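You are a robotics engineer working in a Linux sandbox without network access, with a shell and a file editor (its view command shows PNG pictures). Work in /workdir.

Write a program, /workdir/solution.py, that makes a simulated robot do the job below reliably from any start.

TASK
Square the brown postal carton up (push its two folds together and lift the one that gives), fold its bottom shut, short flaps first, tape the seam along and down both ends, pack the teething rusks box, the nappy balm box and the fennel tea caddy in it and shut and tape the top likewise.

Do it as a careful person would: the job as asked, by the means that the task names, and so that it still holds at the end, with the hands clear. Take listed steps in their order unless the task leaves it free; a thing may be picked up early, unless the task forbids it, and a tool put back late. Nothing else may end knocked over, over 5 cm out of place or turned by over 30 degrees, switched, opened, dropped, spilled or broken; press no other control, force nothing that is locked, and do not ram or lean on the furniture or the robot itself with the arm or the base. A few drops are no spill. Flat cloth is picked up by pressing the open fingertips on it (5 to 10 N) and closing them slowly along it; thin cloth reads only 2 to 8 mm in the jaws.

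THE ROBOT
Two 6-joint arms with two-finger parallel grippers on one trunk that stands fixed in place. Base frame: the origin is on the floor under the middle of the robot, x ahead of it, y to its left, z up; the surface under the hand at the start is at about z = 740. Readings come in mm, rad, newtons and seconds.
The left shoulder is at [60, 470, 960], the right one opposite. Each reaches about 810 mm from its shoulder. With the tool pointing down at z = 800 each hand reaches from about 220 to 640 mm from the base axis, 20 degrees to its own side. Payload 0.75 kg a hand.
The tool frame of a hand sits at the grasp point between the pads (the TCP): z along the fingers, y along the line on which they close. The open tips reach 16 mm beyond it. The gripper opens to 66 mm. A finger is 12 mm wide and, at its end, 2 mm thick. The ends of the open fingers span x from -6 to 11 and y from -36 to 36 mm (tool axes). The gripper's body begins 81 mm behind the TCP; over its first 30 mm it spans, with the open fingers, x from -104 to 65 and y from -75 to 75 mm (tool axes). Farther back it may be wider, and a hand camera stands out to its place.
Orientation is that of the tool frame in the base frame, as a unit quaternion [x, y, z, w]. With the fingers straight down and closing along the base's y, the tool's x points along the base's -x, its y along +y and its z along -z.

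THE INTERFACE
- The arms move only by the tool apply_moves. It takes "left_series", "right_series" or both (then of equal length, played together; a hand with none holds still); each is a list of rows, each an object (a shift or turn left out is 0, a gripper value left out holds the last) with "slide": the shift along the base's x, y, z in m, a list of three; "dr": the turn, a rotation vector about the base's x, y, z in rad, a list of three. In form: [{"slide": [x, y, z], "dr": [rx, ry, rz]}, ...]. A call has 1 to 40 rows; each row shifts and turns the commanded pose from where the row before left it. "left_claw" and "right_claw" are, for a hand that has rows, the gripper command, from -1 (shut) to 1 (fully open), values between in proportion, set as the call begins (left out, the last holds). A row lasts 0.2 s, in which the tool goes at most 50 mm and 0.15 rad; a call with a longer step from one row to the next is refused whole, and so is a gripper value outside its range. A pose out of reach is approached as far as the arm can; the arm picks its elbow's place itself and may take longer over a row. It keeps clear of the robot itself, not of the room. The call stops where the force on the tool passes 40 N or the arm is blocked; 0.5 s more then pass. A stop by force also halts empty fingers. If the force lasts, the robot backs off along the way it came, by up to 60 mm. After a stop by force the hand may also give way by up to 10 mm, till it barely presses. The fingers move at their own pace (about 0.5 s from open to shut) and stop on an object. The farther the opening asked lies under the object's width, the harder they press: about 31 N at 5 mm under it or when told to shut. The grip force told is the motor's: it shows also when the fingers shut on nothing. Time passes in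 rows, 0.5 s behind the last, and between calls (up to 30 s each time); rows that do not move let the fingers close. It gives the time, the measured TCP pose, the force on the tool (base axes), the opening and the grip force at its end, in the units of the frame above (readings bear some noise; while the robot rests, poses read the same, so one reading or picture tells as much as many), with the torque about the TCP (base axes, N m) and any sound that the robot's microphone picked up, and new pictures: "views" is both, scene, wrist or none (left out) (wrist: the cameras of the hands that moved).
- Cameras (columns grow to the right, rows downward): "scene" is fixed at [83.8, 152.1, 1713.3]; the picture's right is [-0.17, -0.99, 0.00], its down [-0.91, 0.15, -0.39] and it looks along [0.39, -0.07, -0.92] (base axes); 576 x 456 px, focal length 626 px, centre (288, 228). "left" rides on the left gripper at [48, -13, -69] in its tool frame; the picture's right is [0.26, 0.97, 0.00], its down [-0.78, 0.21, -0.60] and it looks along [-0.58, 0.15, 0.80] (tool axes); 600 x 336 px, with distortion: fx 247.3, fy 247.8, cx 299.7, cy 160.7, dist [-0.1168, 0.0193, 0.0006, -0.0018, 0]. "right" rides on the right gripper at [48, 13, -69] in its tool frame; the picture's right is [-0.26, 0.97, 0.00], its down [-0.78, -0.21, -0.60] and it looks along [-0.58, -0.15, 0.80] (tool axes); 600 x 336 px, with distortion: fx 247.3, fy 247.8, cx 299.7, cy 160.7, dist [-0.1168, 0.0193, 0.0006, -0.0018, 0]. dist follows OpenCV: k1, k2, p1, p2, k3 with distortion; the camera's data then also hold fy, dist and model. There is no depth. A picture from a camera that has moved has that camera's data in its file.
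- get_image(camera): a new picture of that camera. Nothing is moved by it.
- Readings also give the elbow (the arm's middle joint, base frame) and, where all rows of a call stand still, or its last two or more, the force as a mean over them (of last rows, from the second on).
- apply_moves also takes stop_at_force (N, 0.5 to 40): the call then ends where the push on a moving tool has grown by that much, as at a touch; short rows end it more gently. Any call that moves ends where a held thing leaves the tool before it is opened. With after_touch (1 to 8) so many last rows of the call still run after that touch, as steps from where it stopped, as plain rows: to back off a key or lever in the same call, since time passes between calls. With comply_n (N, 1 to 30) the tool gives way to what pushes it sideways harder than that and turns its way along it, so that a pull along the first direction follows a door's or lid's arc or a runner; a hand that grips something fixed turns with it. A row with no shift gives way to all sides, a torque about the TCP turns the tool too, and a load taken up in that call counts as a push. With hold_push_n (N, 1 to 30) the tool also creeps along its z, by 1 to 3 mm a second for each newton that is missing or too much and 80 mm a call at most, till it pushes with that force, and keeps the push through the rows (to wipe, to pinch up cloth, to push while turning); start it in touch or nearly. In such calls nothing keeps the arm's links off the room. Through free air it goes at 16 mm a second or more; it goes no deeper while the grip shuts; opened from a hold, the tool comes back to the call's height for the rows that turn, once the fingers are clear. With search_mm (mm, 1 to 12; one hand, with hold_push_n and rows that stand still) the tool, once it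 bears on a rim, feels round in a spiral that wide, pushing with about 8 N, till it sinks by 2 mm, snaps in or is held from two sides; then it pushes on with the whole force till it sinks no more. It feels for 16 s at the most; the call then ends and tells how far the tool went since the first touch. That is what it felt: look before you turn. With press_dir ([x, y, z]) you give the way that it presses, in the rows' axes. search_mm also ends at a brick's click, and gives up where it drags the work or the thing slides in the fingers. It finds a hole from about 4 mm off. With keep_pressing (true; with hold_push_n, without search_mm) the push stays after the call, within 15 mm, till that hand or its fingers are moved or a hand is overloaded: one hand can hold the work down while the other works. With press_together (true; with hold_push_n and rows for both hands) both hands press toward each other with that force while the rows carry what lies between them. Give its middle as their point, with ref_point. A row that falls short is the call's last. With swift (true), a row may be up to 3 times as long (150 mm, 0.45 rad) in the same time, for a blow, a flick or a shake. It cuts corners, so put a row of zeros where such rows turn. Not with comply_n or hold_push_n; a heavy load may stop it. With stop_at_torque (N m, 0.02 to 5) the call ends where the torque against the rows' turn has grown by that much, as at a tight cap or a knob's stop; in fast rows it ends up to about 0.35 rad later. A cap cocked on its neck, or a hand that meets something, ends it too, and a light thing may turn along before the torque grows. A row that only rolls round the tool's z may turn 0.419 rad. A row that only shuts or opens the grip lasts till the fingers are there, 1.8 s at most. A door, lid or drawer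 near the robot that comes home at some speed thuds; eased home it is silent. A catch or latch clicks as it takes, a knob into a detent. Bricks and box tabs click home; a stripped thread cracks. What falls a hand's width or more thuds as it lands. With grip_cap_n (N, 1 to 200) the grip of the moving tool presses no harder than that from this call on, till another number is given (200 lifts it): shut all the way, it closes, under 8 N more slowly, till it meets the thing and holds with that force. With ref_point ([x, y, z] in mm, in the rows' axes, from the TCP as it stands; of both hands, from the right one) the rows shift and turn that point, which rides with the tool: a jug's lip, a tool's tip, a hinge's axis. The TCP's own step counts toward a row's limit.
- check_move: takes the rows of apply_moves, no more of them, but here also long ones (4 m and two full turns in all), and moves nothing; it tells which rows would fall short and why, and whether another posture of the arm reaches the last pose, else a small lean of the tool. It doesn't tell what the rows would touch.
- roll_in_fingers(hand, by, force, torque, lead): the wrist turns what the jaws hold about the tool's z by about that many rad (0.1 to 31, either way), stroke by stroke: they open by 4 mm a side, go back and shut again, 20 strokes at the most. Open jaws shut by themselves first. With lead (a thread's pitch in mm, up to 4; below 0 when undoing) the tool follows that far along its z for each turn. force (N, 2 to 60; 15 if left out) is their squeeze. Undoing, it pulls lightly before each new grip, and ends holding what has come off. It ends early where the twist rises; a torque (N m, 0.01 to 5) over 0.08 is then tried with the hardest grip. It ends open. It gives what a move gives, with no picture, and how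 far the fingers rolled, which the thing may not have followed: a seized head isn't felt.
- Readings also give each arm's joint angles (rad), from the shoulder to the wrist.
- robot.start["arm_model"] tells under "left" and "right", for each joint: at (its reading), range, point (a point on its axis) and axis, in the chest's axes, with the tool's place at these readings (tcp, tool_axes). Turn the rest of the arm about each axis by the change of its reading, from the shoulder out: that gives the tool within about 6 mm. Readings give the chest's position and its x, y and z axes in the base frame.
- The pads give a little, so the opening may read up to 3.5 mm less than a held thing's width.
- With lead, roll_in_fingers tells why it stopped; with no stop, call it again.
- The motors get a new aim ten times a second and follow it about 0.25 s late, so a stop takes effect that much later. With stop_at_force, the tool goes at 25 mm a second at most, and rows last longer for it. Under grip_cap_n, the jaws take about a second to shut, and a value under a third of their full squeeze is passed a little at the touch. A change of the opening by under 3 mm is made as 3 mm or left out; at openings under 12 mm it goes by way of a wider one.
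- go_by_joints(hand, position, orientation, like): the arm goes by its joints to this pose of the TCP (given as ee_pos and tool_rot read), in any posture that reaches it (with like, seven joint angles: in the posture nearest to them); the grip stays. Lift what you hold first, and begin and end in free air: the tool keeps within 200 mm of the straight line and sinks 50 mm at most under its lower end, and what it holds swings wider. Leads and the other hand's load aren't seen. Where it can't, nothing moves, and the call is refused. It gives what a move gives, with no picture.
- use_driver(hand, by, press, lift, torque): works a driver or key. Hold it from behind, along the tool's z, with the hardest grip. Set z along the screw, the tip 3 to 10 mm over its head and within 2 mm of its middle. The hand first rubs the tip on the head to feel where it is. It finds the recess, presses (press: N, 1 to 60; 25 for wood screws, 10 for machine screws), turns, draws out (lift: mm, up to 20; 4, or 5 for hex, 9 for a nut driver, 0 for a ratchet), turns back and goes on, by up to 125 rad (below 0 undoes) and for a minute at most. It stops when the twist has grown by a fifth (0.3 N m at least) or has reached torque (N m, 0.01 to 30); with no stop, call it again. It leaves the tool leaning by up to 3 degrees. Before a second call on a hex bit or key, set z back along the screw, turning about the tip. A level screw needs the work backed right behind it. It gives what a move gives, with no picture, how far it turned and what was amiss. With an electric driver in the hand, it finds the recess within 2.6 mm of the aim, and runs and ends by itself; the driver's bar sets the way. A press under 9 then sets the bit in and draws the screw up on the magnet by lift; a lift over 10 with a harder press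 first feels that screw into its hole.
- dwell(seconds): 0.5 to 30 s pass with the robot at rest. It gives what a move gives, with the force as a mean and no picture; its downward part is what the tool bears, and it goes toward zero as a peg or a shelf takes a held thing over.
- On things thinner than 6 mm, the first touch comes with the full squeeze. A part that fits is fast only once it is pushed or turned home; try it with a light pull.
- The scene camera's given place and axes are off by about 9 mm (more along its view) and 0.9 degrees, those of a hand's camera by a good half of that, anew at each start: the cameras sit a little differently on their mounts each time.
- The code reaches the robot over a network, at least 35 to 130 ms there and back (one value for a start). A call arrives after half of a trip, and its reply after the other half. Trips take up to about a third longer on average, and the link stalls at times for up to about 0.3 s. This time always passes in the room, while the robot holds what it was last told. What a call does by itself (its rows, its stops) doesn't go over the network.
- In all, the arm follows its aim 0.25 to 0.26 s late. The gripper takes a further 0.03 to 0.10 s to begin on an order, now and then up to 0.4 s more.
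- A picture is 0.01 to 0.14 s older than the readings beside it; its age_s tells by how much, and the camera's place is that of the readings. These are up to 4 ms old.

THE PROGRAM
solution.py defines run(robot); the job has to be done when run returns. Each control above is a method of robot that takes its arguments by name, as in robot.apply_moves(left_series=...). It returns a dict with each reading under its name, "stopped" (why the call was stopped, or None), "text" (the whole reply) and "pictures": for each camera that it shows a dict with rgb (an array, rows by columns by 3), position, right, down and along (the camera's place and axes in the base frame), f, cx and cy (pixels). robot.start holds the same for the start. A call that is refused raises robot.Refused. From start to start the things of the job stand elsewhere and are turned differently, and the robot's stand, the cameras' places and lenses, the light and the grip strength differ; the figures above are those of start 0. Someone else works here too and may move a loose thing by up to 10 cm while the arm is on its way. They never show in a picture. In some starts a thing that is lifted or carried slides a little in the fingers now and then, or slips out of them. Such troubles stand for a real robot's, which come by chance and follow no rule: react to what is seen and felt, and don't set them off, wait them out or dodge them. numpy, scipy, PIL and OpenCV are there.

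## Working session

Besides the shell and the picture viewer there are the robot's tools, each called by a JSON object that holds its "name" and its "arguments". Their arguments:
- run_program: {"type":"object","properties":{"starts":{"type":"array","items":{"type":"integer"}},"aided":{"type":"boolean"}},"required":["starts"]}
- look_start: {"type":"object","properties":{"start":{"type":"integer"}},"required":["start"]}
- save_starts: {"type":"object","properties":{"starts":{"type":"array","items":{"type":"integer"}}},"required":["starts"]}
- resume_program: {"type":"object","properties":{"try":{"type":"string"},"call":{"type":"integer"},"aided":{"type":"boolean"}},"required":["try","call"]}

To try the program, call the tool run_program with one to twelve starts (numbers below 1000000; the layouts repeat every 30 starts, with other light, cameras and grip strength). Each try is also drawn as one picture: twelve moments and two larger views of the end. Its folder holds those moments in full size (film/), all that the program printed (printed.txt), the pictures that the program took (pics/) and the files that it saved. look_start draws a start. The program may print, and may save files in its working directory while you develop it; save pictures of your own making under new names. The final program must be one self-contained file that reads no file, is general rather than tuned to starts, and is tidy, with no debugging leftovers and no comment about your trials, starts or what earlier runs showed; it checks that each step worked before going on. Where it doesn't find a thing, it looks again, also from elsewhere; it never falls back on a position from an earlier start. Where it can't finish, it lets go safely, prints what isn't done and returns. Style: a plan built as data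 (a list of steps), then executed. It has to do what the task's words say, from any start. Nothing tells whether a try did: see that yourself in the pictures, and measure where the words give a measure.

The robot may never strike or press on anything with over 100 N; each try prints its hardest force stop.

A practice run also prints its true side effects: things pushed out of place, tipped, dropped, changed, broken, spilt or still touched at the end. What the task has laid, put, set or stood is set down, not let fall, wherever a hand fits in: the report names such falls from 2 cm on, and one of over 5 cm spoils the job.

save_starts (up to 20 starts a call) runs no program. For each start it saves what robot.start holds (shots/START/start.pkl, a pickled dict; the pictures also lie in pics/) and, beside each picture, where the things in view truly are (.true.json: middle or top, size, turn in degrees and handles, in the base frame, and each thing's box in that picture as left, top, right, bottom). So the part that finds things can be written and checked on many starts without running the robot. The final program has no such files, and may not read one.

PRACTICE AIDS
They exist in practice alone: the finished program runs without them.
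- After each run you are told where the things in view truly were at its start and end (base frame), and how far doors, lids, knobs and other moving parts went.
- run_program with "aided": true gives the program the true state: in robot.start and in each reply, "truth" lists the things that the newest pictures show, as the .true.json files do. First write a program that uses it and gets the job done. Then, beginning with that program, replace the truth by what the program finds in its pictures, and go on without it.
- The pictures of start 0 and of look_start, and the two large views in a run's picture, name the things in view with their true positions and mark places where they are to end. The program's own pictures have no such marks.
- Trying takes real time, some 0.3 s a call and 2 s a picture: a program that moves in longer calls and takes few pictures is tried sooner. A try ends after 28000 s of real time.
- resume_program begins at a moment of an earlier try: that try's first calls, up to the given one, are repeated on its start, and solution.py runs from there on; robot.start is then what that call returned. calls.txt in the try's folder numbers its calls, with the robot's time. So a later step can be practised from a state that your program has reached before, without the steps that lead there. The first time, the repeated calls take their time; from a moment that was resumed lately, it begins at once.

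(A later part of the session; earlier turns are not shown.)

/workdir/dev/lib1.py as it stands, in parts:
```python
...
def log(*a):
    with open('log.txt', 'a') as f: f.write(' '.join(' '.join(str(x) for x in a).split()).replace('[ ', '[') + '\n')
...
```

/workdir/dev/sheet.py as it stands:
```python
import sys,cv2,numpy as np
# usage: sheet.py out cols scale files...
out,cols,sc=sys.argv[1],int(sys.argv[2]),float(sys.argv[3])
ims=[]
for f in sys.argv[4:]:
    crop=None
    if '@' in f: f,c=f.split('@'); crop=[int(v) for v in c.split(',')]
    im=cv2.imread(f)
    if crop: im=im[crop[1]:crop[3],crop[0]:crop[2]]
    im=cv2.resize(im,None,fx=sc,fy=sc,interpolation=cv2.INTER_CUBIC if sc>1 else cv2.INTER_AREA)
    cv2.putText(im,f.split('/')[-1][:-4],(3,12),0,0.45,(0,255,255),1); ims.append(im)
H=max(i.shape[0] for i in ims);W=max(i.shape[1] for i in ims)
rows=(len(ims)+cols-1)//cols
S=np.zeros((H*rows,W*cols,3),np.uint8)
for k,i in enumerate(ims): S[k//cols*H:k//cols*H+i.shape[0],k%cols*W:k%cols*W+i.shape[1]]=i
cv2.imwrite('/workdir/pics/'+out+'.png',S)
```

{"name": "run_program", "arguments": {"starts": [31,34,39,42,43,49], "aided": true}}

```text
start 31: the program ran to its end; ended at 4 s after 1 calls; force stops 0; side effects: none; picture: runs/077_start31/film.png
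truly, at the start (base frame, mm): teething rusks box middle [516.0, 367.0, 779.0], turned -68.0 degrees; brown postal carton inside top [337.0, 2.0, 828.0], turned -86.0 degrees; nappy balm box middle [354.0, 302.0, 761.0], turned -64.0 degrees; fennel tea caddy middle [436.0, 334.0, 780.0], turned -68.0 degrees; brown postal carton left bottom flap middle [289.0, 34.0, 749.0], turned to 0.0 degrees (shut 90.0, open 0.0); brown postal carton front bottom flap middle [288.0, -1.0, 742.0], turned to 0.0 degrees (shut 90.0, open 0.0); brown postal carton left wall middle [379.0, 40.0, 749.0], turned to 2.0 degrees (shut 90.0, open 0.0); brown postal carton back bottom flap middle [300.0, -171.0, 752.0], turned to 0.0 degrees (shut 90.0, open 0.0); brown postal carton back wall middle [393.0, -164.0, 752.0], turned to 178.0 degrees (shut 90.0, open 0.0); brown postal carton left top flap middle [468.0, 47.0, 749.0], turned to 0.0 degrees (shut 90.0, open 0.0); cream goods tray middle [437.0, 335.0, 747.0], turned -68.0 degrees; brown postal carton front top flap middle [475.0, 12.0, 742.0], turned to 0.0 degrees (shut 90.0, open 0.0); brown postal carton back top flap middle [487.0, -157.0, 752.0], turned to 0.0 degrees (shut 90.0, open 0.0)
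truly, at the end (base frame, mm): teething rusks box middle [516.0, 367.0, 779.0], turned -68.0 degrees; brown postal carton inside top [337.0, 2.0, 828.0], turned -86.0 degrees; nappy balm box middle [354.0, 302.0, 761.0], turned -64.0 degrees; fennel tea caddy middle [436.0, 334.0, 780.0], turned -68.0 degrees; red tape gun middle [466.0, -395.0, 769.0], turned 27.0 degrees; brown postal carton right bottom flap middle [306.0, -206.0, 745.0], turned to -0.0 degrees (shut 90.0, open 0.0); brown postal carton back bottom flap middle [300.0, -171.0, 752.0], turned to 0.0 degrees (shut 90.0, open 0.0); brown postal carton back wall middle [393.0, -164.0, 752.0], turned to 178.0 degrees (shut 90.0, open 0.0); cream goods tray middle [437.0, 335.0, 747.0], turned -68.0 degrees; brown postal carton back top flap middle [487.0, -157.0, 752.0], turned to 0.0 degrees (shut 90.0, open 0.0)
truly, parts that move: brown postal carton left bottom flap turns from 90 (shut) to 0 (open) degrees: 0 at the start, 0 to 0 on the way, 0 at the end; brown postal carton front bottom flap turns from 90 (shut) to 0 (open) degrees: 0 at the start, 0 to 0 on the way, 0 at the end; brown postal carton left wall turns from 90 (shut) to 0 (open) degrees: 2 at the start, 2 to 2 on the way, 2 at the end; brown postal carton back bottom flap turns from 90 (shut) to 0 (open) degrees: 0 at the start, 0 to 0 on the way, 0 at the end; brown postal carton back wall turns from 90 (shut) to 0 (open) degrees: 178 at the start, 178 to 178 on the way, 178 at the end; brown postal carton left top flap turns from 90 (shut) to 0 (open) degrees: 0 at the start, 0 to 0 on the way, 0 at the end; brown postal carton front top flap turns from 90 (shut) to 0 (open) degrees: 0 at the start, 0 to 0 on the way, 0 at the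 end; brown postal carton back top flap turns from 90 (shut) to 0 (open) degrees: 0 at the start, 0 to 0 on the way, 0 at the end

start 34: the program ran to its end; ended at 876 s after 306 calls; force stops 0; side effects: none; picture: runs/077_start34/film.png
truly, at the start (base frame, mm): brown postal carton middle [378.0, 7.0, 742.0], turned -82.0 degrees; teething rusks box middle [567.0, 294.0, 779.0], turned -104.0 degrees; brown postal carton inside top [334.0, 1.0, 828.0], turned -82.0 degrees; nappy balm box middle [397.0, 336.0, 761.0], turned -100.0 degrees; fennel tea caddy middle [483.0, 315.0, 780.0], turned -104.0 degrees; brown postal carton front bottom flap middle [285.0, -6.0, 742.0], turned to 0.0 degrees (shut 90.0, open 0.0); brown postal carton left wall middle [373.0, 42.0, 749.0], turned to 2.0 degrees (shut 90.0, open 0.0); brown postal carton back wall middle [403.0, -161.0, 752.0], turned to 178.0 degrees (shut 90.0, open 0.0); brown postal carton left bottom flap middle [284.0, 29.0, 749.0], turned to 0.0 degrees (shut 90.0, open 0.0); brown postal carton back bottom flap middle [310.0, -174.0, 752.0], turned to 0.0 degrees (shut 90.0, open 0.0); brown postal carton front top flap middle [471.0, 21.0, 742.0], turned to 0.0 degrees (shut 90.0, open 0.0); brown postal carton left top flap middle [462.0, 55.0, 749.0], turned to 0.0 degrees (shut 90.0, open 0.0); brown postal carton back top flap middle [496.0, -147.0, 752.0], turned to 0.0 degrees (shut 90.0, open 0.0); cream goods tray middle [485.0, 314.0, 747.0], turned -104.0 degrees
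truly, at the end (base frame, mm): brown postal carton middle [359.0, 17.0, 792.0], turned 14.0 degrees; teething rusks box middle [300.0, -98.0, 782.0], turned -75.0 degrees; nappy balm box middle [376.0, -76.0, 764.0], turned 15.0 degrees; fennel tea caddy middle [368.0, -25.0, 780.0], turned -90.0 degrees; brown postal carton back wall middle [406.0, -150.0, 792.0], turned to 92.0 degrees (shut 90.0, open 0.0); brown postal carton back top flap middle [396.0, -108.0, 843.0], turned to 89.9 degrees (shut 90.0, open 0.0); brown postal carton left top flap middle [306.0, -84.0, 839.0], turned to 90.0 degrees (shut 90.0, open 0.0); brown postal carton left wall middle [264.0, -95.0, 792.0], turned to 88.0 degrees (shut 90.0, open 0.0); red tape gun middle [571.0, -413.0, 769.0], turned 1.0 degrees; cream goods tray middle [485.0, 314.0, 747.0], turned -104.0 degrees; brown postal carton left bottom flap middle [306.0, -84.0, 745.0], turned to 89.8 degrees (shut 90.0, open 0.0); brown postal carton front top flap middle [370.0, -25.0, 843.0], turned to 90.3 degrees (shut 90.0, open 0.0); brown postal carton right top flap middle [460.0, -49.0, 834.0], turned to 97.3 degrees (shut 90.0, open 0.0)
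truly, parts that move: brown postal carton front bottom flap turns from 90 (shut) to 0 (open) degrees: 0 at the start, -30.6 to 90.6 on the way, 90.1 at the end; brown postal carton left wall turns from 90 (shut) to 0 (open) degrees: 2 at the start, 2 to 134.8 on the way, 88 at the end; brown postal carton back wall turns from 90 (shut) to 0 (open) degrees: 178 at the start, 45.2 to 178 on the way, 92 at the end; brown postal carton left bottom flap turns from 90 (shut) to 0 (open) degrees: 0 at the start, 0 to 160.3 on the way, 89.8 at the end; brown postal carton back bottom flap turns from 90 (shut) to 0 (open) degrees: 0 at the start, -31.6 to 90.6 on the way, 90.1 at the end; brown postal carton front top flap turns from 90 (shut) to 0 (open) degrees: 0 at the start, -50.5 to 90.3 on the way, 90.3 at the end; brown postal carton left top flap turns from 90 (shut) to 0 (open) degrees: 0 at the start, 0 to 92.7 on the way, 90 at the end; brown postal carton back top flap turns from 90 (shut) to 0 (open) degrees: 0 at the start, -51.8 to 90.5 on the way, 89.9 at the end

start 39: the program ran to its end; ended at 877 s after 300 calls; force stops 0; side effects: none; picture: runs/077_start39/film.png
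truly, at the start (base frame, mm): brown postal carton middle [406.0, 2.0, 742.0], turned -69.0 degrees; teething rusks box middle [574.0, 266.0, 779.0], turned -96.0 degrees; brown postal carton inside top [364.0, -14.0, 828.0], turned -69.0 degrees; nappy balm box middle [400.0, 284.0, 761.0], turned -92.0 degrees; fennel tea caddy middle [488.0, 275.0, 780.0], turned -96.0 degrees; brown postal carton front bottom flap middle [318.0, -31.0, 742.0], turned to 0.0 degrees (shut 90.0, open 0.0); brown postal carton left bottom flap middle [309.0, 3.0, 749.0], turned to 0.0 degrees (shut 90.0, open 0.0); brown postal carton back bottom flap middle [378.0, -190.0, 752.0], turned to 0.0 degrees (shut 90.0, open 0.0); brown postal carton left wall middle [393.0, 35.0, 749.0], turned to 2.0 degrees (shut 90.0, open 0.0); brown postal carton back wall middle [466.0, -157.0, 752.0], turned to 178.0 degrees (shut 90.0, open 0.0); brown postal carton left top flap middle [477.0, 67.0, 749.0], turned to 0.0 degrees (shut 90.0, open 0.0); brown postal carton front top flap middle [493.0, 36.0, 742.0], turned to 0.0 degrees (shut 90.0, open 0.0); brown postal carton back top flap middle [554.0, -123.0, 752.0], turned to 0.0 degrees (shut 90.0, open 0.0); cream goods tray middle [490.0, 275.0, 747.0], turned -96.0 degrees
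truly, at the end (base frame, mm): brown postal carton middle [365.0, 15.0, 792.0], turned 13.0 degrees; teething rusks box middle [297.0, -105.0, 782.0], turned -75.0 degrees; fennel tea caddy middle [366.0, -32.0, 781.0], turned -86.0 degrees; brown postal carton back wall middle [410.0, -153.0, 792.0], turned to 91.9 degrees (shut 90.0, open 0.0); brown postal carton back top flap middle [400.0, -111.0, 843.0], turned to 89.8 degrees (shut 90.0, open 0.0); brown postal carton left top flap middle [311.0, -86.0, 839.0], turned to 90.0 degrees (shut 90.0, open 0.0); brown postal carton left wall middle [269.0, -97.0, 792.0], turned to 88.1 degrees (shut 90.0, open 0.0); red tape gun middle [584.0, -380.0, 769.0], turned 23.0 degrees; brown postal carton left bottom flap middle [311.0, -86.0, 745.0], turned to 89.8 degrees (shut 90.0, open 0.0); brown postal carton front top flap middle [375.0, -27.0, 843.0], turned to 90.3 degrees (shut 90.0, open 0.0); cream goods tray middle [490.0, 275.0, 747.0], turned -96.0 degrees; brown postal carton right top flap middle [465.0, -52.0, 836.0], turned to 93.7 degrees (shut 90.0, open 0.0)
truly, parts that move: brown postal carton front bottom flap turns from 90 (shut) to 0 (open) degrees: 0 at the start, -30.8 to 90.4 on the way, 90.1 at the end; brown postal carton left bottom flap turns from 90 (shut) to 0 (open) degrees: 0 at the start, -0.9 to 151.3 on the way, 89.8 at the end; brown postal carton back bottom flap turns from 90 (shut) to 0 (open) degrees: 0 at the start, -31.5 to 90.4 on the way, 90 at the end; brown postal carton left wall turns from 90 (shut) to 0 (open) degrees: 2 at the start, 2 to 134.4 on the way, 88.1 at the end; brown postal carton back wall turns from 90 (shut) to 0 (open) degrees: 178 at the start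, 45.6 to 178 on the way, 91.9 at the end; brown postal carton left top flap turns from 90 (shut) to 0 (open) degrees: 0 at the start, -0.7 to 91.1 on the way, 90 at the end; brown postal carton front top flap turns from 90 (shut) to 0 (open) degrees: 0 at the start, -52 to 90.3 on the way, 90.3 at the end; brown postal carton back top flap turns from 90 (shut) to 0 (open) degrees: 0 at the start, -50.8 to 90.3 on the way, 89.8 at the end

start 42: the program ran to its end; ended at 156 s after 52 calls; force stops 0; side effects: none; picture: runs/077_start42/film.png
truly, at the start (base frame, mm): brown postal carton middle [459.0, 12.0, 742.0], turned -97.0 degrees; teething rusks box middle [496.0, 339.0, 779.0], turned -68.0 degrees; brown postal carton inside top [415.0, 18.0, 828.0], turned -97.0 degrees; nappy balm box middle [334.0, 275.0, 761.0], turned -64.0 degrees; fennel tea caddy middle [416.0, 307.0, 780.0], turned -68.0 degrees; brown postal carton front bottom flap middle [366.0, 23.0, 742.0], turned to 0.0 degrees (shut 90.0, open 0.0); brown postal carton left bottom flap middle [374.0, 58.0, 749.0], turned to 0.0 degrees (shut 90.0, open 0.0); brown postal carton back bottom flap middle [346.0, -145.0, 752.0], turned to 0.0 degrees (shut 90.0, open 0.0); brown postal carton left wall middle [463.0, 47.0, 749.0], turned to 2.0 degrees (shut 90.0, open 0.0); brown postal carton back wall middle [439.0, -156.0, 752.0], turned to 178.0 degrees (shut 90.0, open 0.0); cream goods tray middle [417.0, 308.0, 747.0], turned -68.0 degrees; brown postal carton left top flap middle [553.0, 36.0, 749.0], turned to 0.0 degrees (shut 90.0, open 0.0); brown postal carton front top flap middle [552.0, 1.0, 742.0], turned to 0.0 degrees (shut 90.0, open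 0.0); brown postal carton back top flap middle [532.0, -168.0, 752.0], turned to 0.0 degrees (shut 90.0, open 0.0)
truly, at the end (base frame, mm): brown postal carton middle [430.0, 56.0, 742.0], turned -93.0 degrees; teething rusks box middle [496.0, 339.0, 779.0], turned -68.0 degrees; brown postal carton inside top [386.0, 58.0, 828.0], turned -93.0 degrees; nappy balm box middle [334.0, 275.0, 761.0], turned -64.0 degrees; fennel tea caddy middle [416.0, 307.0, 780.0], turned -68.0 degrees; brown postal carton back wall middle [423.0, -64.0, 866.0], turned to 134.9 degrees (shut 90.0, open 0.0); brown postal carton right wall middle [419.0, -126.0, 803.0], turned to 45.1 degrees (shut 90.0, open 0.0); brown postal carton left wall middle [434.0, 117.0, 805.0], turned to 45.1 degrees (shut 90.0, open 0.0); brown postal carton back bottom flap middle [329.0, -58.0, 866.0], turned to 0.0 degrees (shut 90.0, open 0.0); brown postal carton right bottom flap middle [329.0, -120.0, 802.0], turned to 0.0 degrees (shut 90.0, open 0.0); brown postal carton left bottom flap middle [344.0, 122.0, 805.0], turned to 1.1 degrees (shut 90.0, open 0.0); brown postal carton back top flap middle [517.0, -70.0, 866.0], turned to 0.0 degrees (shut 90.0, open 0.0); brown postal carton right top flap middle [509.0, -131.0, 802.0], turned to -0.0 degrees (shut 90.0, open 0.0); cream goods tray middle [417.0, 308.0, 747.0], turned -68.0 degrees; brown postal carton left top flap middle [524.0, 111.0, 805.0], turned to 0.0 degrees (shut 90.0, open 0.0); red tape gun middle [396.0, -389.0, 769.0], turned 12.0 degrees
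truly, parts that move: brown postal carton front bottom flap turns from 90 (shut) to 0 (open) degrees: 0 at the start, 0 to 0.5 on the way, 0.4 at the end; brown postal carton left bottom flap turns from 90 (shut) to 0 (open) degrees: 0 at the start, 0 to 1.1 on the way, 1.1 at the end; brown postal carton back bottom flap turns from 90 (shut) to 0 (open) degrees: 0 at the start, 0 to 0 on the way, 0 at the end; brown postal carton left wall turns from 90 (shut) to 0 (open) degrees: 2 at the start, 2 to 102.4 on the way, 45.1 at the end; brown postal carton back wall turns from 90 (shut) to 0 (open) degrees: 178 at the start, 77.6 to 178 on the way, 134.9 at the end; brown postal carton left top flap turns from 90 (shut) to 0 (open) degrees: 0 at the start, 0 to 0 on the way, 0 at the end; brown postal carton front top flap turns from 90 (shut) to 0 (open) degrees: 0 at the start, 0 to 0.2 on the way, 0.2 at the end; brown postal carton back top flap turns from 90 (shut) to 0 (open) degrees: 0 at the start, 0 to 0 on the way, 0 at the end

start 43: the program ran to its end; ended at 4 s after 1 calls; force stops 0; side effects: none; picture: runs/077_start43/film.png
truly, at the start (base frame, mm): teething rusks box middle [510.0, 250.0, 779.0], turned -99.0 degrees; brown postal carton inside top [309.0, -3.0, 828.0], turned -85.0 degrees; nappy balm box middle [337.0, 277.0, 761.0], turned -95.0 degrees; fennel tea caddy middle [424.0, 264.0, 780.0], turned -99.0 degrees; brown postal carton left wall middle [350.0, 36.0, 749.0], turned to 2.0 degrees (shut 90.0, open 0.0); cream goods tray middle [426.0, 263.0, 747.0], turned -99.0 degrees; brown postal carton left bottom flap middle [261.0, 28.0, 749.0], turned to 0.0 degrees (shut 90.0, open 0.0); brown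 postal carton front bottom flap middle [260.0, -8.0, 742.0], turned to 0.0 degrees (shut 90.0, open 0.0); brown postal carton left top flap middle [440.0, 44.0, 749.0], turned to 0.0 degrees (shut 90.0, open 0.0); brown postal carton front top flap middle [447.0, 9.0, 742.0], turned to 0.0 degrees (shut 90.0, open 0.0); brown postal carton back wall middle [368.0, -169.0, 752.0], turned to 178.0 degrees (shut 90.0, open 0.0); brown postal carton back bottom flap middle [275.0, -177.0, 752.0], turned to 0.0 degrees (shut 90.0, open 0.0); brown postal carton back top flap middle [462.0, -160.0, 752.0], turned to 0.0 degrees (shut 90.0, open 0.0); red tape gun middle [358.0, -369.0, 769.0], turned 15.0 degrees
truly, at the end (base frame, mm): teething rusks box middle [510.0, 250.0, 779.0], turned -99.0 degrees; brown postal carton inside top [309.0, -3.0, 828.0], turned -85.0 degrees; nappy balm box middle [337.0, 277.0, 761.0], turned -95.0 degrees; fennel tea caddy middle [424.0, 264.0, 780.0], turned -99.0 degrees; red tape gun middle [358.0, -369.0, 769.0], turned 15.0 degrees; brown postal carton right bottom flap middle [282.0, -211.0, 745.0], turned to -0.0 degrees (shut 90.0, open 0.0); brown postal carton right wall middle [371.0, -204.0, 745.0], turned to 2.0 degrees (shut 90.0, open 0.0); brown postal carton back bottom flap middle [275.0, -177.0, 752.0], turned to 0.0 degrees (shut 90.0, open 0.0); brown postal carton back wall middle [368.0, -169.0, 752.0], turned to 178.0 degrees (shut 90.0, open 0.0); cream goods tray middle [426.0, 263.0, 747.0], turned -99.0 degrees; brown postal carton back top flap middle [462.0, -160.0, 752.0], turned to 0.0 degrees (shut 90.0, open 0.0)
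truly, parts that move: brown postal carton left wall turns from 90 (shut) to 0 (open) degrees: 2 at the start, 2 to 2 on the way, 2 at the end; brown postal carton left bottom flap turns from 90 (shut) to 0 (open) degrees: 0 at the start, 0 to 0 on the way, 0 at the end; brown postal carton front bottom flap turns from 90 (shut) to 0 (open) degrees: 0 at the start, 0 to 0 on the way, 0 at the end; brown postal carton left top flap turns from 90 (shut) to 0 (open) degrees: 0 at the start, 0 to 0 on the way, 0 at the end; brown postal carton front top flap turns from 90 (shut) to 0 (open) degrees: 0 at the start, 0 to 0 on the way, 0 at the end; brown postal carton back wall turns from 90 (shut) to 0 (open) degrees: 178 at the start, 178 to 178 on the way, 178 at the end; brown postal carton back bottom flap turns from 90 (shut) to 0 (open) degrees: 0 at the start, 0 to 0 on the way, 0 at the end; brown postal carton back top flap turns from 90 (shut) to 0 (open) degrees: 0 at the start, 0 to 0 on the way, 0 at the end

start 49: the program ran to its end; ended at 887 s after 303 calls; force stops 0; side effects: none; picture: runs/077_start49/film.png
truly, at the start (base frame, mm): brown postal carton middle [368.0, 42.0, 742.0], turned -70.0 degrees; teething rusks box middle [489.0, 304.0, 779.0], turned -82.0 degrees; brown postal carton inside top [326.0, 27.0, 828.0], turned -70.0 degrees; nappy balm box middle [316.0, 279.0, 761.0], turned -78.0 degrees; fennel tea caddy middle [403.0, 291.0, 780.0], turned -82.0 degrees; cream goods tray middle [405.0, 292.0, 747.0], turned -82.0 degrees; brown postal carton left bottom flap middle [272.0, 45.0, 749.0], turned to 0.0 degrees (shut 90.0, open 0.0); brown postal carton front bottom flap middle [280.0, 10.0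, 742.0], turned to 0.0 degrees (shut 90.0, open 0.0); brown postal carton left wall middle [357.0, 75.0, 749.0], turned to 2.0 degrees (shut 90.0, open 0.0); brown postal carton back bottom flap middle [337.0, -150.0, 752.0], turned to 0.0 degrees (shut 90.0, open 0.0); brown postal carton back wall middle [425.0, -118.0, 752.0], turned to 178.0 degrees (shut 90.0, open 0.0); brown postal carton left top flap middle [441.0, 105.0, 749.0], turned to 0.0 degrees (shut 90.0, open 0.0); brown postal carton front top flap middle [457.0, 73.0, 742.0], turned to 0.0 degrees (shut 90.0, open 0.0); brown postal carton back top flap middle [514.0, -87.0, 752.0], turned to 0.0 degrees (shut 90.0, open 0.0)
truly, at the end (base frame, mm): brown postal carton middle [362.0, 15.0, 792.0], turned 15.0 degrees; teething rusks box middle [298.0, -106.0, 782.0], turned -74.0 degrees; nappy balm box middle [373.0, -82.0, 764.0], turned 15.0 degrees; fennel tea caddy middle [362.0, -25.0, 781.0], turned -66.0 degrees; brown postal carton back wall middle [411.0, -151.0, 792.0], turned to 92.1 degrees (shut 90.0, open 0.0); brown postal carton back top flap middle [400.0, -110.0, 843.0], turned to 89.8 degrees (shut 90.0, open 0.0); brown postal carton left top flap middle [310.0, -87.0, 839.0], turned to 90.0 degrees (shut 90.0, open 0.0); red tape gun middle [537.0, -351.0, 769.0], turned -10.0 degrees; cream goods tray middle [405.0, 292.0, 747.0], turned -82.0 degrees; brown postal carton left wall middle [269.0, -99.0, 792.0], turned to 87.9 degrees (shut 90.0, open 0.0); brown postal carton left bottom flap middle [310.0, -87.0, 745.0], turned to 89.7 degrees (shut 90.0, open 0.0); brown postal carton front top flap middle [372.0, -27.0, 843.0], turned to 90.3 degrees (shut 90.0,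 open 0.0); brown postal carton right top flap middle [463.0, -50.0, 836.0], turned to 94.4 degrees (shut 90.0, open 0.0)
truly, parts that move: brown postal carton left bottom flap turns from 90 (shut) to 0 (open) degrees: 0 at the start, -1.3 to 152.9 on the way, 89.7 at the end; brown postal carton front bottom flap turns from 90 (shut) to 0 (open) degrees: 0 at the start, -31.2 to 90.4 on the way, 90 at the end; brown postal carton left wall turns from 90 (shut) to 0 (open) degrees: 2 at the start, 2 to 133 on the way, 87.9 at the end; brown postal carton back bottom flap turns from 90 (shut) to 0 (open) degrees: 0 at the start, -30.4 to 90.4 on the way, 90 at the end; brown postal carton back wall turns from 90 (shut) to 0 (open) degrees: 178 at the start, 47 to 178 on the way, 92.1 at the end; brown postal carton left top flap turns from 90 (shut) to 0 (open) degrees: 0 at the start, 0 to 95 on the way, 90 at the end; brown postal carton front top flap turns from 90 (shut) to 0 (open) degrees: 0 at the start, -52.4 to 90.3 on the way, 90.3 at the end; brown postal carton back top flap turns from 90 (shut) to 0 (open) degrees: 0 at the start, -52.6 to 90.4 on the way, 89.8 at the end
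```

```bash
cd /workdir; cat runs/077_start31/log.txt | tail -2; cut -c1-170 runs/077_start42/log.txt | head -80; cat runs/077_start42/calls.txt | head -5
```

```text
===== 1 drag 4.2
FAILED KeyError('c')
===== 0 away 0.0
1 l [251 400 1050] e [0.8 -0.2 -0.3] 0.4 F [5 -3 4]
1 r [300 -400 999] e [-0.1 -0.4 -1.2] 0.2 F [8 2 4]
===== 1 drag 4.1
flat [459.0, 12.0, 742.0] -97.0
2 l [436 64 786] e [-1.1 -0.5 -0.1] 0.4 F [2 -2 4]
2 r [404 -201 788] e [-0.7 1.5 -2. ] 0.4 F [3 1 3]
3 l [434 67 770] e [-3. 1.7 -3.1] 0.7 F [-7 7 3]
3 r [404 -201 777] e [-0.3 1.9 0.3] 0.2 F [2 2 5]
touch left 2 0.6 -0.5 6.7
touch right 4 -0.5 -5.5 9.4
carton [449 -73 747] yaw -96.9 up +w [0. 0.1] th 2
9 l [298 73 766] e [10.9 3.3 0.1] 0.8 F [8 -8 6]
9 r [294 -202 769] e [6.5 -1.7 0.1] 1.5 F [8 6 6]
carton [326 -64 747] yaw -90.6 up +w [-0.4 0.2] th 2
10 l [287 69 780] e [0.3 -0.7 -1.1] 0.2 F [1 -2 -7]
10 r [288 -199 784] e [1. 1. 0.2] 0.5 F [1 3 -6]
11 l [287 70 855] e [-0.3 -0.2 -1.2] 0.3 F [0 0 -7]
11 r [287 -201 858] e [-0.3 -0.8 -1.5] 0.5 F [0 0 -6]
carton [325 -64 748] yaw -90.5 up +w [0. 0.3] th 2
===== 2 square 24.0
flat [326.0, 22.0, 742.0] -90.0
12 l [312 164 848] e [1. 0.7 0.9] 0.1 F [8 -7 -2]
12 r [311 -288 845] e [-0.4 0.5 -0.4] 0.2 F [8 4 -3]
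13 l [311 164 776] e [0.1 0.8 -0.3] 0.3 F [1 -2 4]
13 r [312 -287 778] e [1. 0.8 2. ] 0.2 F [2 0 4]
14 l [310 165 762] e [-1.2 2.2 -1.2] 0.3 F [-3 2 4]
14 r [311 -289 763] e [-0.4 -1. 0.1] 0.3 F [0 0 4]
touch right 2 2.5 -0.5 17.8
touch left 3 0.1 -3.0 14.2
19 l [309 166 757] e [-0.3 0.9 -0.1] 0.2 F [2 -2 12]
19 r [311 -291 766] e [0.3 -1.4 -0.2] 0.2 F [5 3 -8]
20 r [311 -291 766] e [0. -3. -0.4] 0.3 F [0 0 -6]
21 r [311 -284 768] e [0.2 -2. 0.9] 0.1 F [-4 -3 3]
22 r [313 -288 767] e [1.7 -0.1 0.5] 0.2 F [5 3 -5]
23 r [311 -284 767] e [-0.1 -2.1 -0. ] 0.1 F [-4 -3 5]
fold -24 -19.0 5.9
carton [326 -50 748] yaw -90.1 up +w [-0. 0.3] th 2
29 l [310 166 756] e [-0.1 1. -0.5] 0.5 F [0 5 14]
29 r [314 -256 767] e [2.5 0.5 0.4] 0.8 F [6 -4 -7]
30 l [310 166 756] e [-0. 1.2 -0.6] 0.5 F [-5 12 20]
30 r [313 -254 792] e [2. 2. 2.8] 2.0 F [-2 -14 -6]
carton [325 -48 760] yaw -90.4 up +w [-0. 0.3] th 11
31 16 l [310 166 756] e [-0.1 1.3 -0.6] 0.5 F [-4 9 14]
31 16 r [312 -252 807] e [1.4 0.4 0.2] 1.7 F [-2 -10 -7]
carton [325 -46 768] yaw -90.4 up +w [-0. 0.8] th 15
32 24 l [310 166 756] e [-0.1 0.9 -0.5] 0.4 F [0 4 5]
32 24 r [313 -246 829] e [2.4 -1.8 -0. ] 1.5 F [0 -7 -6]
carton [327 -43 779] yaw -90.0 up +w [-0. 0.3] th 24
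33 35 l [309 166 756] e [-0.2 1. -0.5] 0.6 F [-3 5 0]
33 35 r [314 -231 857] e [2.8 -3.2 -0.2] 1.1 F [-1 -7 -6]
carton [327 -34 794] yaw -89.9 up +w [-0. 0.2] th 36
off 3.1836466040095956
34 48 l [313 168 757] e [3.2 3.2 -0. ] 0.4 F [0 4 -2]
34 48 r [314 -206 885] e [3.4 -3.8 -0.3] 1.0 F [-2 -7 -1]
carton [329 -21 808] yaw -90.2 up +w [0.1 0.1] th 48
35 60 l [313 168 757] e [3.2 3.3 0.1] 0.5 F [0 5 -1]
35 60 r [313 -175 907] e [1.8 -1.4 2.3] 0.9 F [-6 -9 3]
carton [329 -4 820] yaw -90.5 up +w [-0.4 -0.2] th 62
36 l [313 168 759] e [3. 3.6 -2.8] 0.6 F [1 1 -10]
37 60 l [408 92 760] e [3.1 7.2 -4.3] 0.6 F [-10 13 2]
37 60 r [407 -253 907] e [0.8 0.7 2.1] 1.1 F [-8 -6 4]
carton [423 -83 820] yaw -90.6 up +w [-0.1 -0.9] th 62
38 72 l [407 92 758] e [2.5 5. -4.6] 0.5 F [10 -4 -9]
38 72 r [410 -226 920] e [3.5 -2.6 3.2] 0.8 F [-8 -6 6]
carton [424 -69 827] yaw -90.4 up +w [0. -1.1] th 73
39 80 l [407 91 759] e [2.2 2.3 -1.8] 0.7 F [1 2 2]
39 80 r [410 -203 927] e [4.5 -1. 5.5] 1.1 F [2 -2 10]
carton [424 -57 832] yaw -90.4 up +w [0. -1.8] th 82
40 r [407 -202 923] e [1. 0.2 1.6] 0.6 F [5 0 0]
carton [422 -53 833] yaw -91.2 up +w [0.4 -1.6] th 86
41 r [406 -194 925] e [-0.4 -0. 0.2] 0.6 F [0 -1 4]
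touch right 2 3.4 -0.5 3.2
carton [420 -58 831] yaw -90.7 up +w [-0. -1.5] th 82
45 r [407 -185 921] e [1. -2.2 -2.2] 0.2 F [-4 -5 16]
carton [420 -53 831] yaw -90.6 up +w [0. -1.3] th 85
46 l [405 124 794] e [0.7 -0.8 0.5] 0.2 F [7 -6 -8]
46 r [406 -158 922] e [0. -3.8 -4.1] 0.7 F [-5 -5 12]
carton [420 -39 828] yaw -90.6 up +w [-0. 0.2] th 93
47 l [405 249 953] e [0.6 -1. -0.7] 0.4 F [-1 0 -6]
1 4.1 s apply_moves
2 8.3 s apply_moves
3 9.8 s apply_moves
4 10.8 s apply_moves
5 11.9 s apply_moves
```

```bash
cd /workdir; cut -c1-170 runs/077_start42/log.txt | tail -n +81; for s in 34 39 49; do echo "# $s"; awk '/===== 2/,/===== 3/' runs/077_start$s/log.txt | cut -c1-110 | grep -A14 -E "^[0-9]+ 80 r" | tail -n +2; done
```

```text
STOP stopped in row 5 (right hand): the held thing left the tool; the commanded pose is now the measured one
48 r [406 -134 918] e [-0.3 -81.1 28.8] 13.7 F [-2 -1 0]
carton [420 -26 826] yaw -90.6 up +w [-0. 0.1] th 102
49 r [409 -193 929] e [2.7 1.5 8.1] 1.2 F [9 4 -4]
carton [427 -4 805] yaw -93.5 up +w [0. 0.3] th 45
50 r [408 -217 968] e [2.4 2.2 7.2] 1.2 F [1 1 -5]
carton [427 -4 804] yaw -93.4 up +w [0. -0.2] th 45
FAILED RuntimeError('not square')
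# 34
carton [419 -60 832] yaw -90.8 up +w [-0.1 -1.9] th 81
39 r [400 -204 924] e [-0.8 3.2 3.7] 0.8 F [4 1 2]
carton [415 -65 831] yaw -91.1 up +w [0.8 -1.1] th 80
40 r [401 -198 923] e [0.4 1.6 0.3] 0.2 F [1 0 3]
touch right 4 2.1 -5.5 8.0
carton [414 -59 831] yaw -90.4 up +w [-0. -1.3] th 84
46 r [402 -190 920] e [0.9 -2.4 -1. ] 0.8 F [-2 -5 16]
carton [414 -56 831] yaw -90.4 up +w [-0. -1.3] th 85
47 l [403 124 794] e [1.4 -0.2 -0.6] 0.2 F [8 -6 -7]
47 r [402 -161 921] e [0.7 -2.1 -1.5] 0.8 F [-2 -3 13]
carton [414 -42 828] yaw -90.2 up +w [-0. 0.] th 94
48 l [403 248 953] e [1.6 -1.1 -1.5] 0.1 F [0 -1 -6]
49 r [399 -62 881] e [-1.8 -4.6 -5.3] 1.2 F [-7 -6 2]
carton [413 5 805] yaw -90.3 up +w [0. -0.1] th 134
# 39
carton [419 -70 833] yaw -92.9 up +w [-0.2 -2.4] th 83
36 r [398 -214 921] e [-0.3 1.8 2.2] 0.6 F [-1 -2 0]
carton [418 -66 835] yaw -94.7 up +w [1.8 -1.3] th 85
37 r [399 -206 923] e [0.7 1.4 1.1] 0.4 F [1 -1 4]
touch right 5 -1.2 -8.0 4.9
carton [418 -69 832] yaw -92.8 up +w [-0.1 -1.8] th 83
44 r [399 -197 915] e [1.1 -0.5 -1.2] 0.5 F [-1 -4 15]
carton [418 -64 832] yaw -92.8 up +w [-0.1 -1.8] th 86
45 l [402 116 792] e [-0.1 -1.6 -0.2] 0.2 F [8 -5 -7]
45 r [401 -171 917] e [1.9 -3.1 -1.9] 0.9 F [-3 -4 11]
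carton [418 -51 828] yaw -92.4 up +w [-0.1 0. ] th 93
46 l [406 244 952] e [2.1 1.1 0.4] 0.4 F [0 -1 -5]
47 r [401 -72 877] e [0.3 -5.9 -4.9] 1.1 F [-6 -5 2]
carton [416 -2 806] yaw -92.8 up +w [-0.1 -0.2] th 133
# 49
carton [421 -63 832] yaw -93.8 up +w [-0.2 -2.1] th 83
36 r [396 -206 923] e [0.1 2.7 1.5] 0.6 F [4 0 0]
carton [419 -59 834] yaw -95.3 up +w [1.1 -1.5] th 86
37 r [396 -199 925] e [-0.5 2.1 0.6] 0.4 F [1 0 4]
touch right 3 2.4 -3.0 4.5
carton [417 -54 833] yaw -95.6 up +w [0.4 -1.8] th 89
42 r [394 -190 916] e [-2.7 -0.4 -5.9] 1.2 F [-4 -5 11]
carton [416 -49 833] yaw -95.6 up +w [-0.3 -2. ] th 92
43 l [408 121 793] e [1.4 -0.4 -0.9] 0.5 F [7 -6 -7]
43 r [395 -164 915] e [-3.1 -2.5 -9.3] 1.8 F [-5 -3 5]
carton [417 -36 827] yaw -95.3 up +w [0. 0.] th 100
44 l [412 245 952] e [1.1 -1.5 -1.7] 0.1 F [0 -1 -5]
45 r [401 -69 880] e [0.2 -9.7 -8.3] 1.8 F [-7 -8 0]
carton [422 18 806] yaw -95.2 up +w [-0. -0.1] th 132
```

View /workdir/runs/077_start42/film.png

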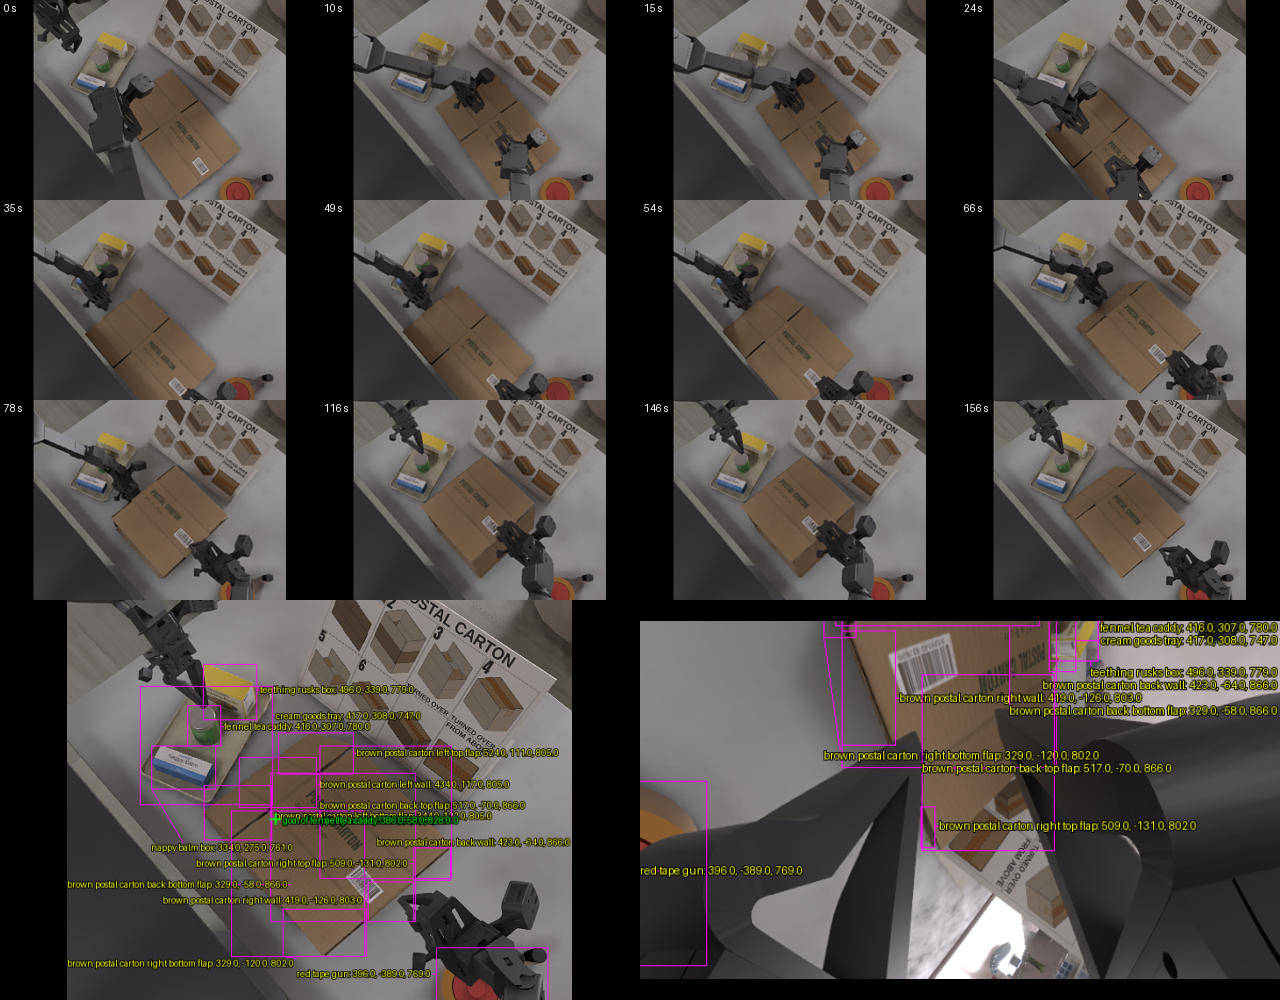

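```bash
cd /workdir; for s in 34 39 49; do echo "# $s"; awk '/===== (10|22)/{p=1} /===== (11|23)/{p=0} p' runs/077_start$s/log.txt | grep -E " kin " | sed -E 's/^[0-9]+ \(([-0-9]+), ([-0-9]+), ([0-9]+)(, \(([-0-9.]+), [-0-9.]+\))?.*true \[([^]]*)\] ([0-9]+) .* T ([-0-9.]+) w ([0-9.]+) D([0-9]+) ?(.*)/\1,\2,\5:[\6]\7 \11/' | sed -E 's/(\] ?[0-9]+) .*/\1/' > /tmp/a; awk '/===== (10|22)/{p=1} /===== (11|23)/{p=0} p' runs/077_start$s/log.txt | grep -E " kin " | sed -E 's/.* D[0-9]+ ?//' | sed -E 's/[^a-z,]//g' > /tmp/b; paste -d'' /tmp/a /tmp/b | tr '\n' '|' ; echo; done; grep -E "!!|STOP" runs/077_start{34,39,49}/log.txt | cut -c1-200
```

```text
# 34
||||rip||||||rip|rip|||rip||rip|rip|rip|rip|rip,rip|rip|rip|rip,rip|rip||||rip|rip||rip||snap||||||rip|||||rip||rip|||rip|rip|rip|rip|rip|rip|rip,rip|rip|rip,rip|rip|rip||||rip|rip||snap,rip||snap||
# 39
||||rip|||rip||rip||||rip||rip|rip|rip|rip|rip,rip|rip|rip|rip,rip|rip||||rip|||rip||snap|||||||rip|rip|rip||||rip|||rip|rip|rip,rip|rip|rip|rip,rip|rip|||||snap,rip||rip|snap,rip||snap||
# 49
|||||rip|rip|||||rip||rip|rip|rip|rip,rip|rip|rip|rip|||snap|||rip|rip|||||snap||||||rip|rip|||||rip||rip||rip,rip|rip|rip,rip|rip|rip|rip,rip|rip||||rip|rip|snap,rip|rip||snap||
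runs/077_start34/log.txt:!! joints left [334.3 172.5 979.5] [42.9 -10.2 128.4 12. 20.3 33. ] [50.4 -10.6 128.9 -19.6 19.3 66.3]
runs/077_start34/log.txt:!! joints right [333.8 -209.2 981.5] [36.8 -14.1 133.2 32.3 19.8 10.4] [43.4 -16.6 135.4 1.3 15. 42.4]
runs/077_start39/log.txt:!! joints left [338. 166.7 978.1] [42.6 -8.7 127.4 15.7 20.1 28.4] [49.9 -9.3 128. -15.9 18.2 61.5]
runs/077_start39/log.txt:!! joints right [330. -216.2 979.2] [36.7 -15.3 134.9 30.3 19. 13.1] [43.7 -17.8 136.9 -3.7 15.1 48.4]
runs/077_start49/log.txt:!! joints left [346.5 182.8 978.9] [38.4 -9.3 127.9 25.6 21.6 15. ] [45.3 -10.6 129.3 -1.9 17. 43.9]
runs/077_start49/log.txt:!! joints right [328.6 -197.9 982.6] [40.9 -14. 132.7 17.9 18. 29. ] [48.2 -15.6 134.1 -18.5 17. 66.8]
```

```bash
cd /workdir; python3 - <<'E'
import cv2,numpy as np,glob
ims=[]
for s in (34,39,49):
    f=cv2.imread(f'runs/077_start{s}/film.png'); ims.append(f[600:1000,60:580])
cv2.imwrite('pics/a.png',np.hstack(ims))
E
ls runs/077_start34 runs/077_start34/film; ls runs/077_start34/pics | wc -l
```

```text
runs/077_start34:
calls.txt
film
film.png
log.txt
pics
printed.txt
solution.py
states.pkl

runs/077_start34/film:
00_0s.png
01_397s.png
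02_588s.png
03_693s.png
04_769s.png
05_779s.png
06_789s.png
07_816s.png
08_832s.png
09_838s.png
10_850s.png
11_876s.png
294
```

```bash
cd /workdir; cat > dev/TP <<'E'
#!/usr/bin/env python3
# TP rundir [k]: compact taping log
import sys,re
L=[l for l in open(sys.argv[1]+'/log.txt') if ' kin ' in l or '=====' in l and 'seal' in l]; k=0
for l in L:
    if '=====' in l: k+=1; print('\n'+l.strip()); continue
    if len(sys.argv)>2 and k!=int(sys.argv[2]): continue
    m=re.match(r'\d+ \((.*)\) kin \[(.*?)\] (\S+) true \[(.*?)\] (\S+) ax \[(.*?)\].* T (\S+) w (\S+) D(\d+) ?(.*)',l)
    w=re.sub(r'[(), ]+',' ',m[1]).split()
    print('%s/%s%s>%s p%s T%s%s |'%(w[0],w[1],'/F'+w[3] if len(w)>3 else '',m[4].replace(' ',','),m[5],m[7],' '+re.sub('[^a-z,]','',m[10]) if m[10] else ''),end=' ')
E
chmod +x dev/TP; dev/TP runs/077_start49; dev/TP runs/077_start39 2
```

```text
===== 10 seal 311.4
160/50/F0>168,-108,51 p54 T0.2 | 160/40>168,5,40 p54 T0.35 | 162/10>170,0,7 p54 T0.26 | 162/-42>170,-2,-48 p56 T0.18 | 135/-42/F-3>135,4,-46 p76 T-0.59 | 135/-42/F-4.2>133,4,-48 p76 T-0.65 rip | 135/-30/F-4.2>134,3,-36 p75 T-0.6 rip | 135/-18/F-4.2>135,5,-25 p75 T-0.65 | 135/-6/F-4.2>135,0,-12 p74 T-0.45 | 132/18>143,-1,15 p55 T0.25 | 114/18>123,-2,15 p53 T0.21 | 112/10/F-1.5>134,-13,-3 p49 T-0.76 rip | 95/10/F-1.5>136,-18,-8 p46 T-0.7 | 80/10/F-1.5>123,0,12 p42 T-0.68 rip | 60/10/F-1.5>94,5,12 p44 T-0.39 rip | 35/10/F-1.5>67,5,12 p44 T-0.55 rip | 10/10/F-1.5>43,2,12 p42 T-0.47 rip,rip | -15/10/F-1.5>14,-3,11 p41 T-0.49 rip | -40/10/F-1.5>-10,-2,12 p38 T-0.52 rip | -65/10/F-1.5>-40,-1,11 p35 T-0.31 rip | -90/10/F-1.5>-71,-2,11 p30 T-0.24 | -116/10/F-1.5>-101,-3,10 p25 T-0.31 | -143/12>-137,3,6 p26 T0.32 snap | -143/-6>-136,1,-13 p26 T0.33 | -135/-6>-136,5,-18 p28 T0.58 | -135/2/F6>-136,-5,-21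 p33 T0.99 rip | -135/-8/F7>-135,-8,-40 p33 T0.72 rip | -135/-18/F7>-136,-2,-51 p34 T0.72 | -135/-28/F7>-135,1,-61 p34 T0.76 | -157/6>-179,9,-30 p48 T0.35 | -165/60>-190,4,30 p55 T0.33 | -100/85/F0>-129,-199,61 p70 T0.08 snap | 
===== 22 seal 747.5
160/50/F0>166,-111,48 p54 T0.3 | 160/40>166,4,36 p54 T0.2 | 162/10>165,1,5 p55 T0.25 | 162/-42>168,-3,-48 p56 T0.14 | 135/-42/F-3>133,2,-49 p76 T-0.6 | 135/-42/F-4.2>135,4,-50 p75 T-0.65 rip | 135/-30/F-4.2>135,5,-39 p75 T-0.51 rip | 135/-18/F-4.2>134,5,-26 p75 T-0.61 | 135/-6/F-4.2>136,3,-14 p73 T-0.48 | 132/18>142,-2,13 p56 T0.1 | 114/18>121,0,11 p53 T0.27 | 112/10/F-1.5>134,-10,-2 p48 T-0.83 rip | 95/10/F-1.5>135,-14,-4 p45 T-0.67 | 80/10/F-1.5>120,6,8 p43 T-0.71 rip | 60/10/F-1.5>97,6,10 p44 T-0.56 | 35/10/F-1.5>70,2,10 p44 T-0.56 rip,rip | 10/10/F-1.5>41,0,10 p42 T-0.53 rip | -15/10/F-1.5>16,-2,11 p40 T-0.52 rip,rip | -40/10/F-1.5>-11,-3,10 p38 T-0.53 rip | -65/10/F-1.5>-41,-1,10 p34 T-0.24 rip | -90/10/F-1.5>-71,-1,9 p29 T-0.4 rip,rip | -116/10/F-1.5>-102,1,11 p24 T-0.42 rip | -143/12>-138,3,4 p27 T0.34 | -143/-6>-139,1,-17 p27 T0.35 | -135/-6>-138,7,-19 p28 T0.48 | -135/2/F6>-136,-2,-26 p34 T0.92 rip | -135/-8/F7>-137,-3,-44 p36 T0.99 rip | -135/-18/F7>-137,-4,-56 p36 T0.94 snap,rip | -135/-28/F7>-138,0,-66 p36 T0.97 rip | -157/6>-171,2,-27 p45 T0.23 | -165/60>-178,-8,31 p51 T0.29 snap | -100/85/F0>-115,-213,61 p66 T0.11 | 
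===== 10 seal 297.1

===== 22 seal 737.2
160/50/F0>164,-102,55 p56 T0.23 | 160/40>164,5,42 p56 T0.3 | 162/10>166,-1,10 p56 T0.25 | 162/-42>166,-4,-47 p58 T0.11 | 135/-42/F-3>134,3,-40 p77 T-0.64 | 135/-42/F-4.2>134,4,-41 p77 T-0.71 rip | 135/-30/F-4.2>135,3,-33 p76 T-0.52 rip | 135/-18/F-4.2>137,3,-19 p75 T-0.68 rip | 135/-6/F-4.2>135,2,-7 p74 T-0.48 | 132/18>140,-3,17 p57 T0.24 | 114/18>122,0,16 p54 T0.22 | 112/10/F-1.5>131,-9,4 p50 T-0.87 rip | 95/10/F-1.5>130,-9,5 p47 T-0.7 | 80/10/F-1.5>110,2,11 p47 T-0.48 | 60/10/F-1.5>87,-1,11 p47 T-0.42 rip | 35/10/F-1.5>62,-2,10 p47 T-0.54 rip | 10/10/F-1.5>35,0,10 p46 T-0.4 rip,rip | -15/10/F-1.5>8,-1,10 p44 T-0.42 rip | -40/10/F-1.5>-19,0,10 p42 T-0.42 rip | -65/10/F-1.5>-46,-1,10 p38 T-0.33 rip,rip | -90/10/F-1.5>-73,-3,11 p32 T-0.3 rip | -116/10/F-1.5>-102,0,11 p27 T-0.36 | -143/12>-135,1,8 p28 T0.31 | -143/-6>-136,0,-14 p29 T0.4 | -135/-6>-137,3,-20 p32 T0.49 | -135/2/F6>-137,-5,-23 p37 T0.99 snap,rip | -135/-8/F7>-136,-7,-39 p37 T0.95 | -135/-18/F7>-137,-3,-52 p38 T1.05 rip | -135/-28/F7>-137,-2,-60 p38 T1.05 snap,rip | -157/6>-179,1,-25 p50 T0.29 | -165/60>-188,-4,33 p56 T0.31 snap | -100/85/F0>-127,-202,65 p70 T0.06 | 
```

View /workdir/pics/a.png

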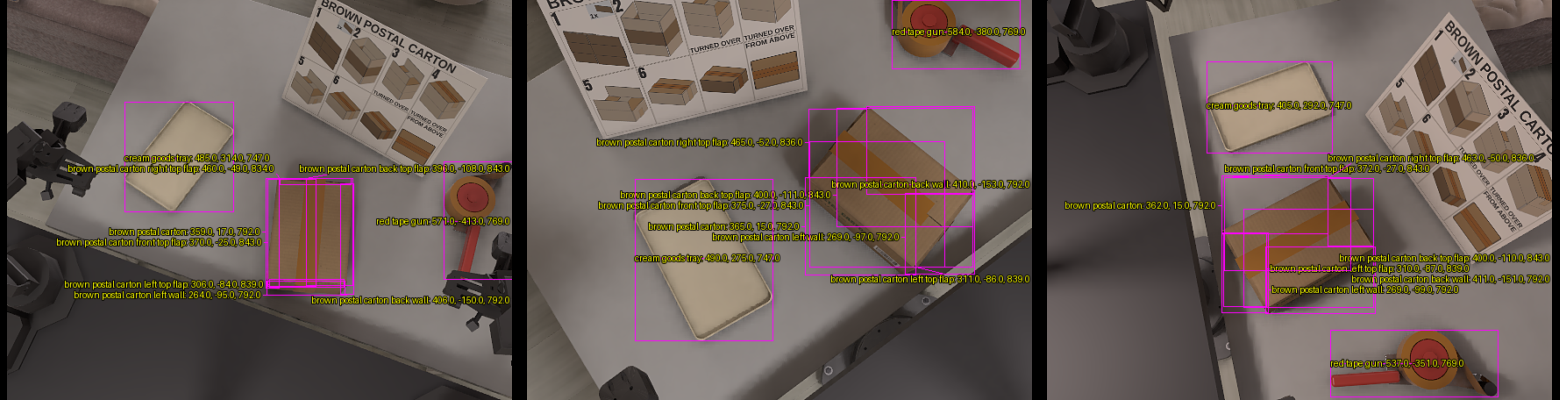

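```bash
cd /workdir; python3 dev/sheet.py a 2 1.25 runs/076_start34/pics/002_left.png runs/076_start34/pics/002_right.png runs/076_start43/pics/015_left.png runs/076_start43/pics/015_right.png; ls runs/076_start43/pics | tr '\n' ' '
```

```text
000_left.json 000_left.png 000_right.json 000_right.png 000_scene.json 000_scene.png 001_scene.json 001_scene.png 002_left.json 002_left.png 002_right.json 002_right.png 003_left.json 003_left.png 003_right.json 003_right.png 005_left.json 005_left.png 005_right.json 005_right.png 007_left.json 007_left.png 009_left.json 009_left.png 011_left.json 011_left.png 012_left.json 012_left.png 015_left.json 015_left.png 015_right.json 015_right.png 017_left.json 017_left.png 017_right.json 017_right.png 017_scene.json 017_scene.png 
```

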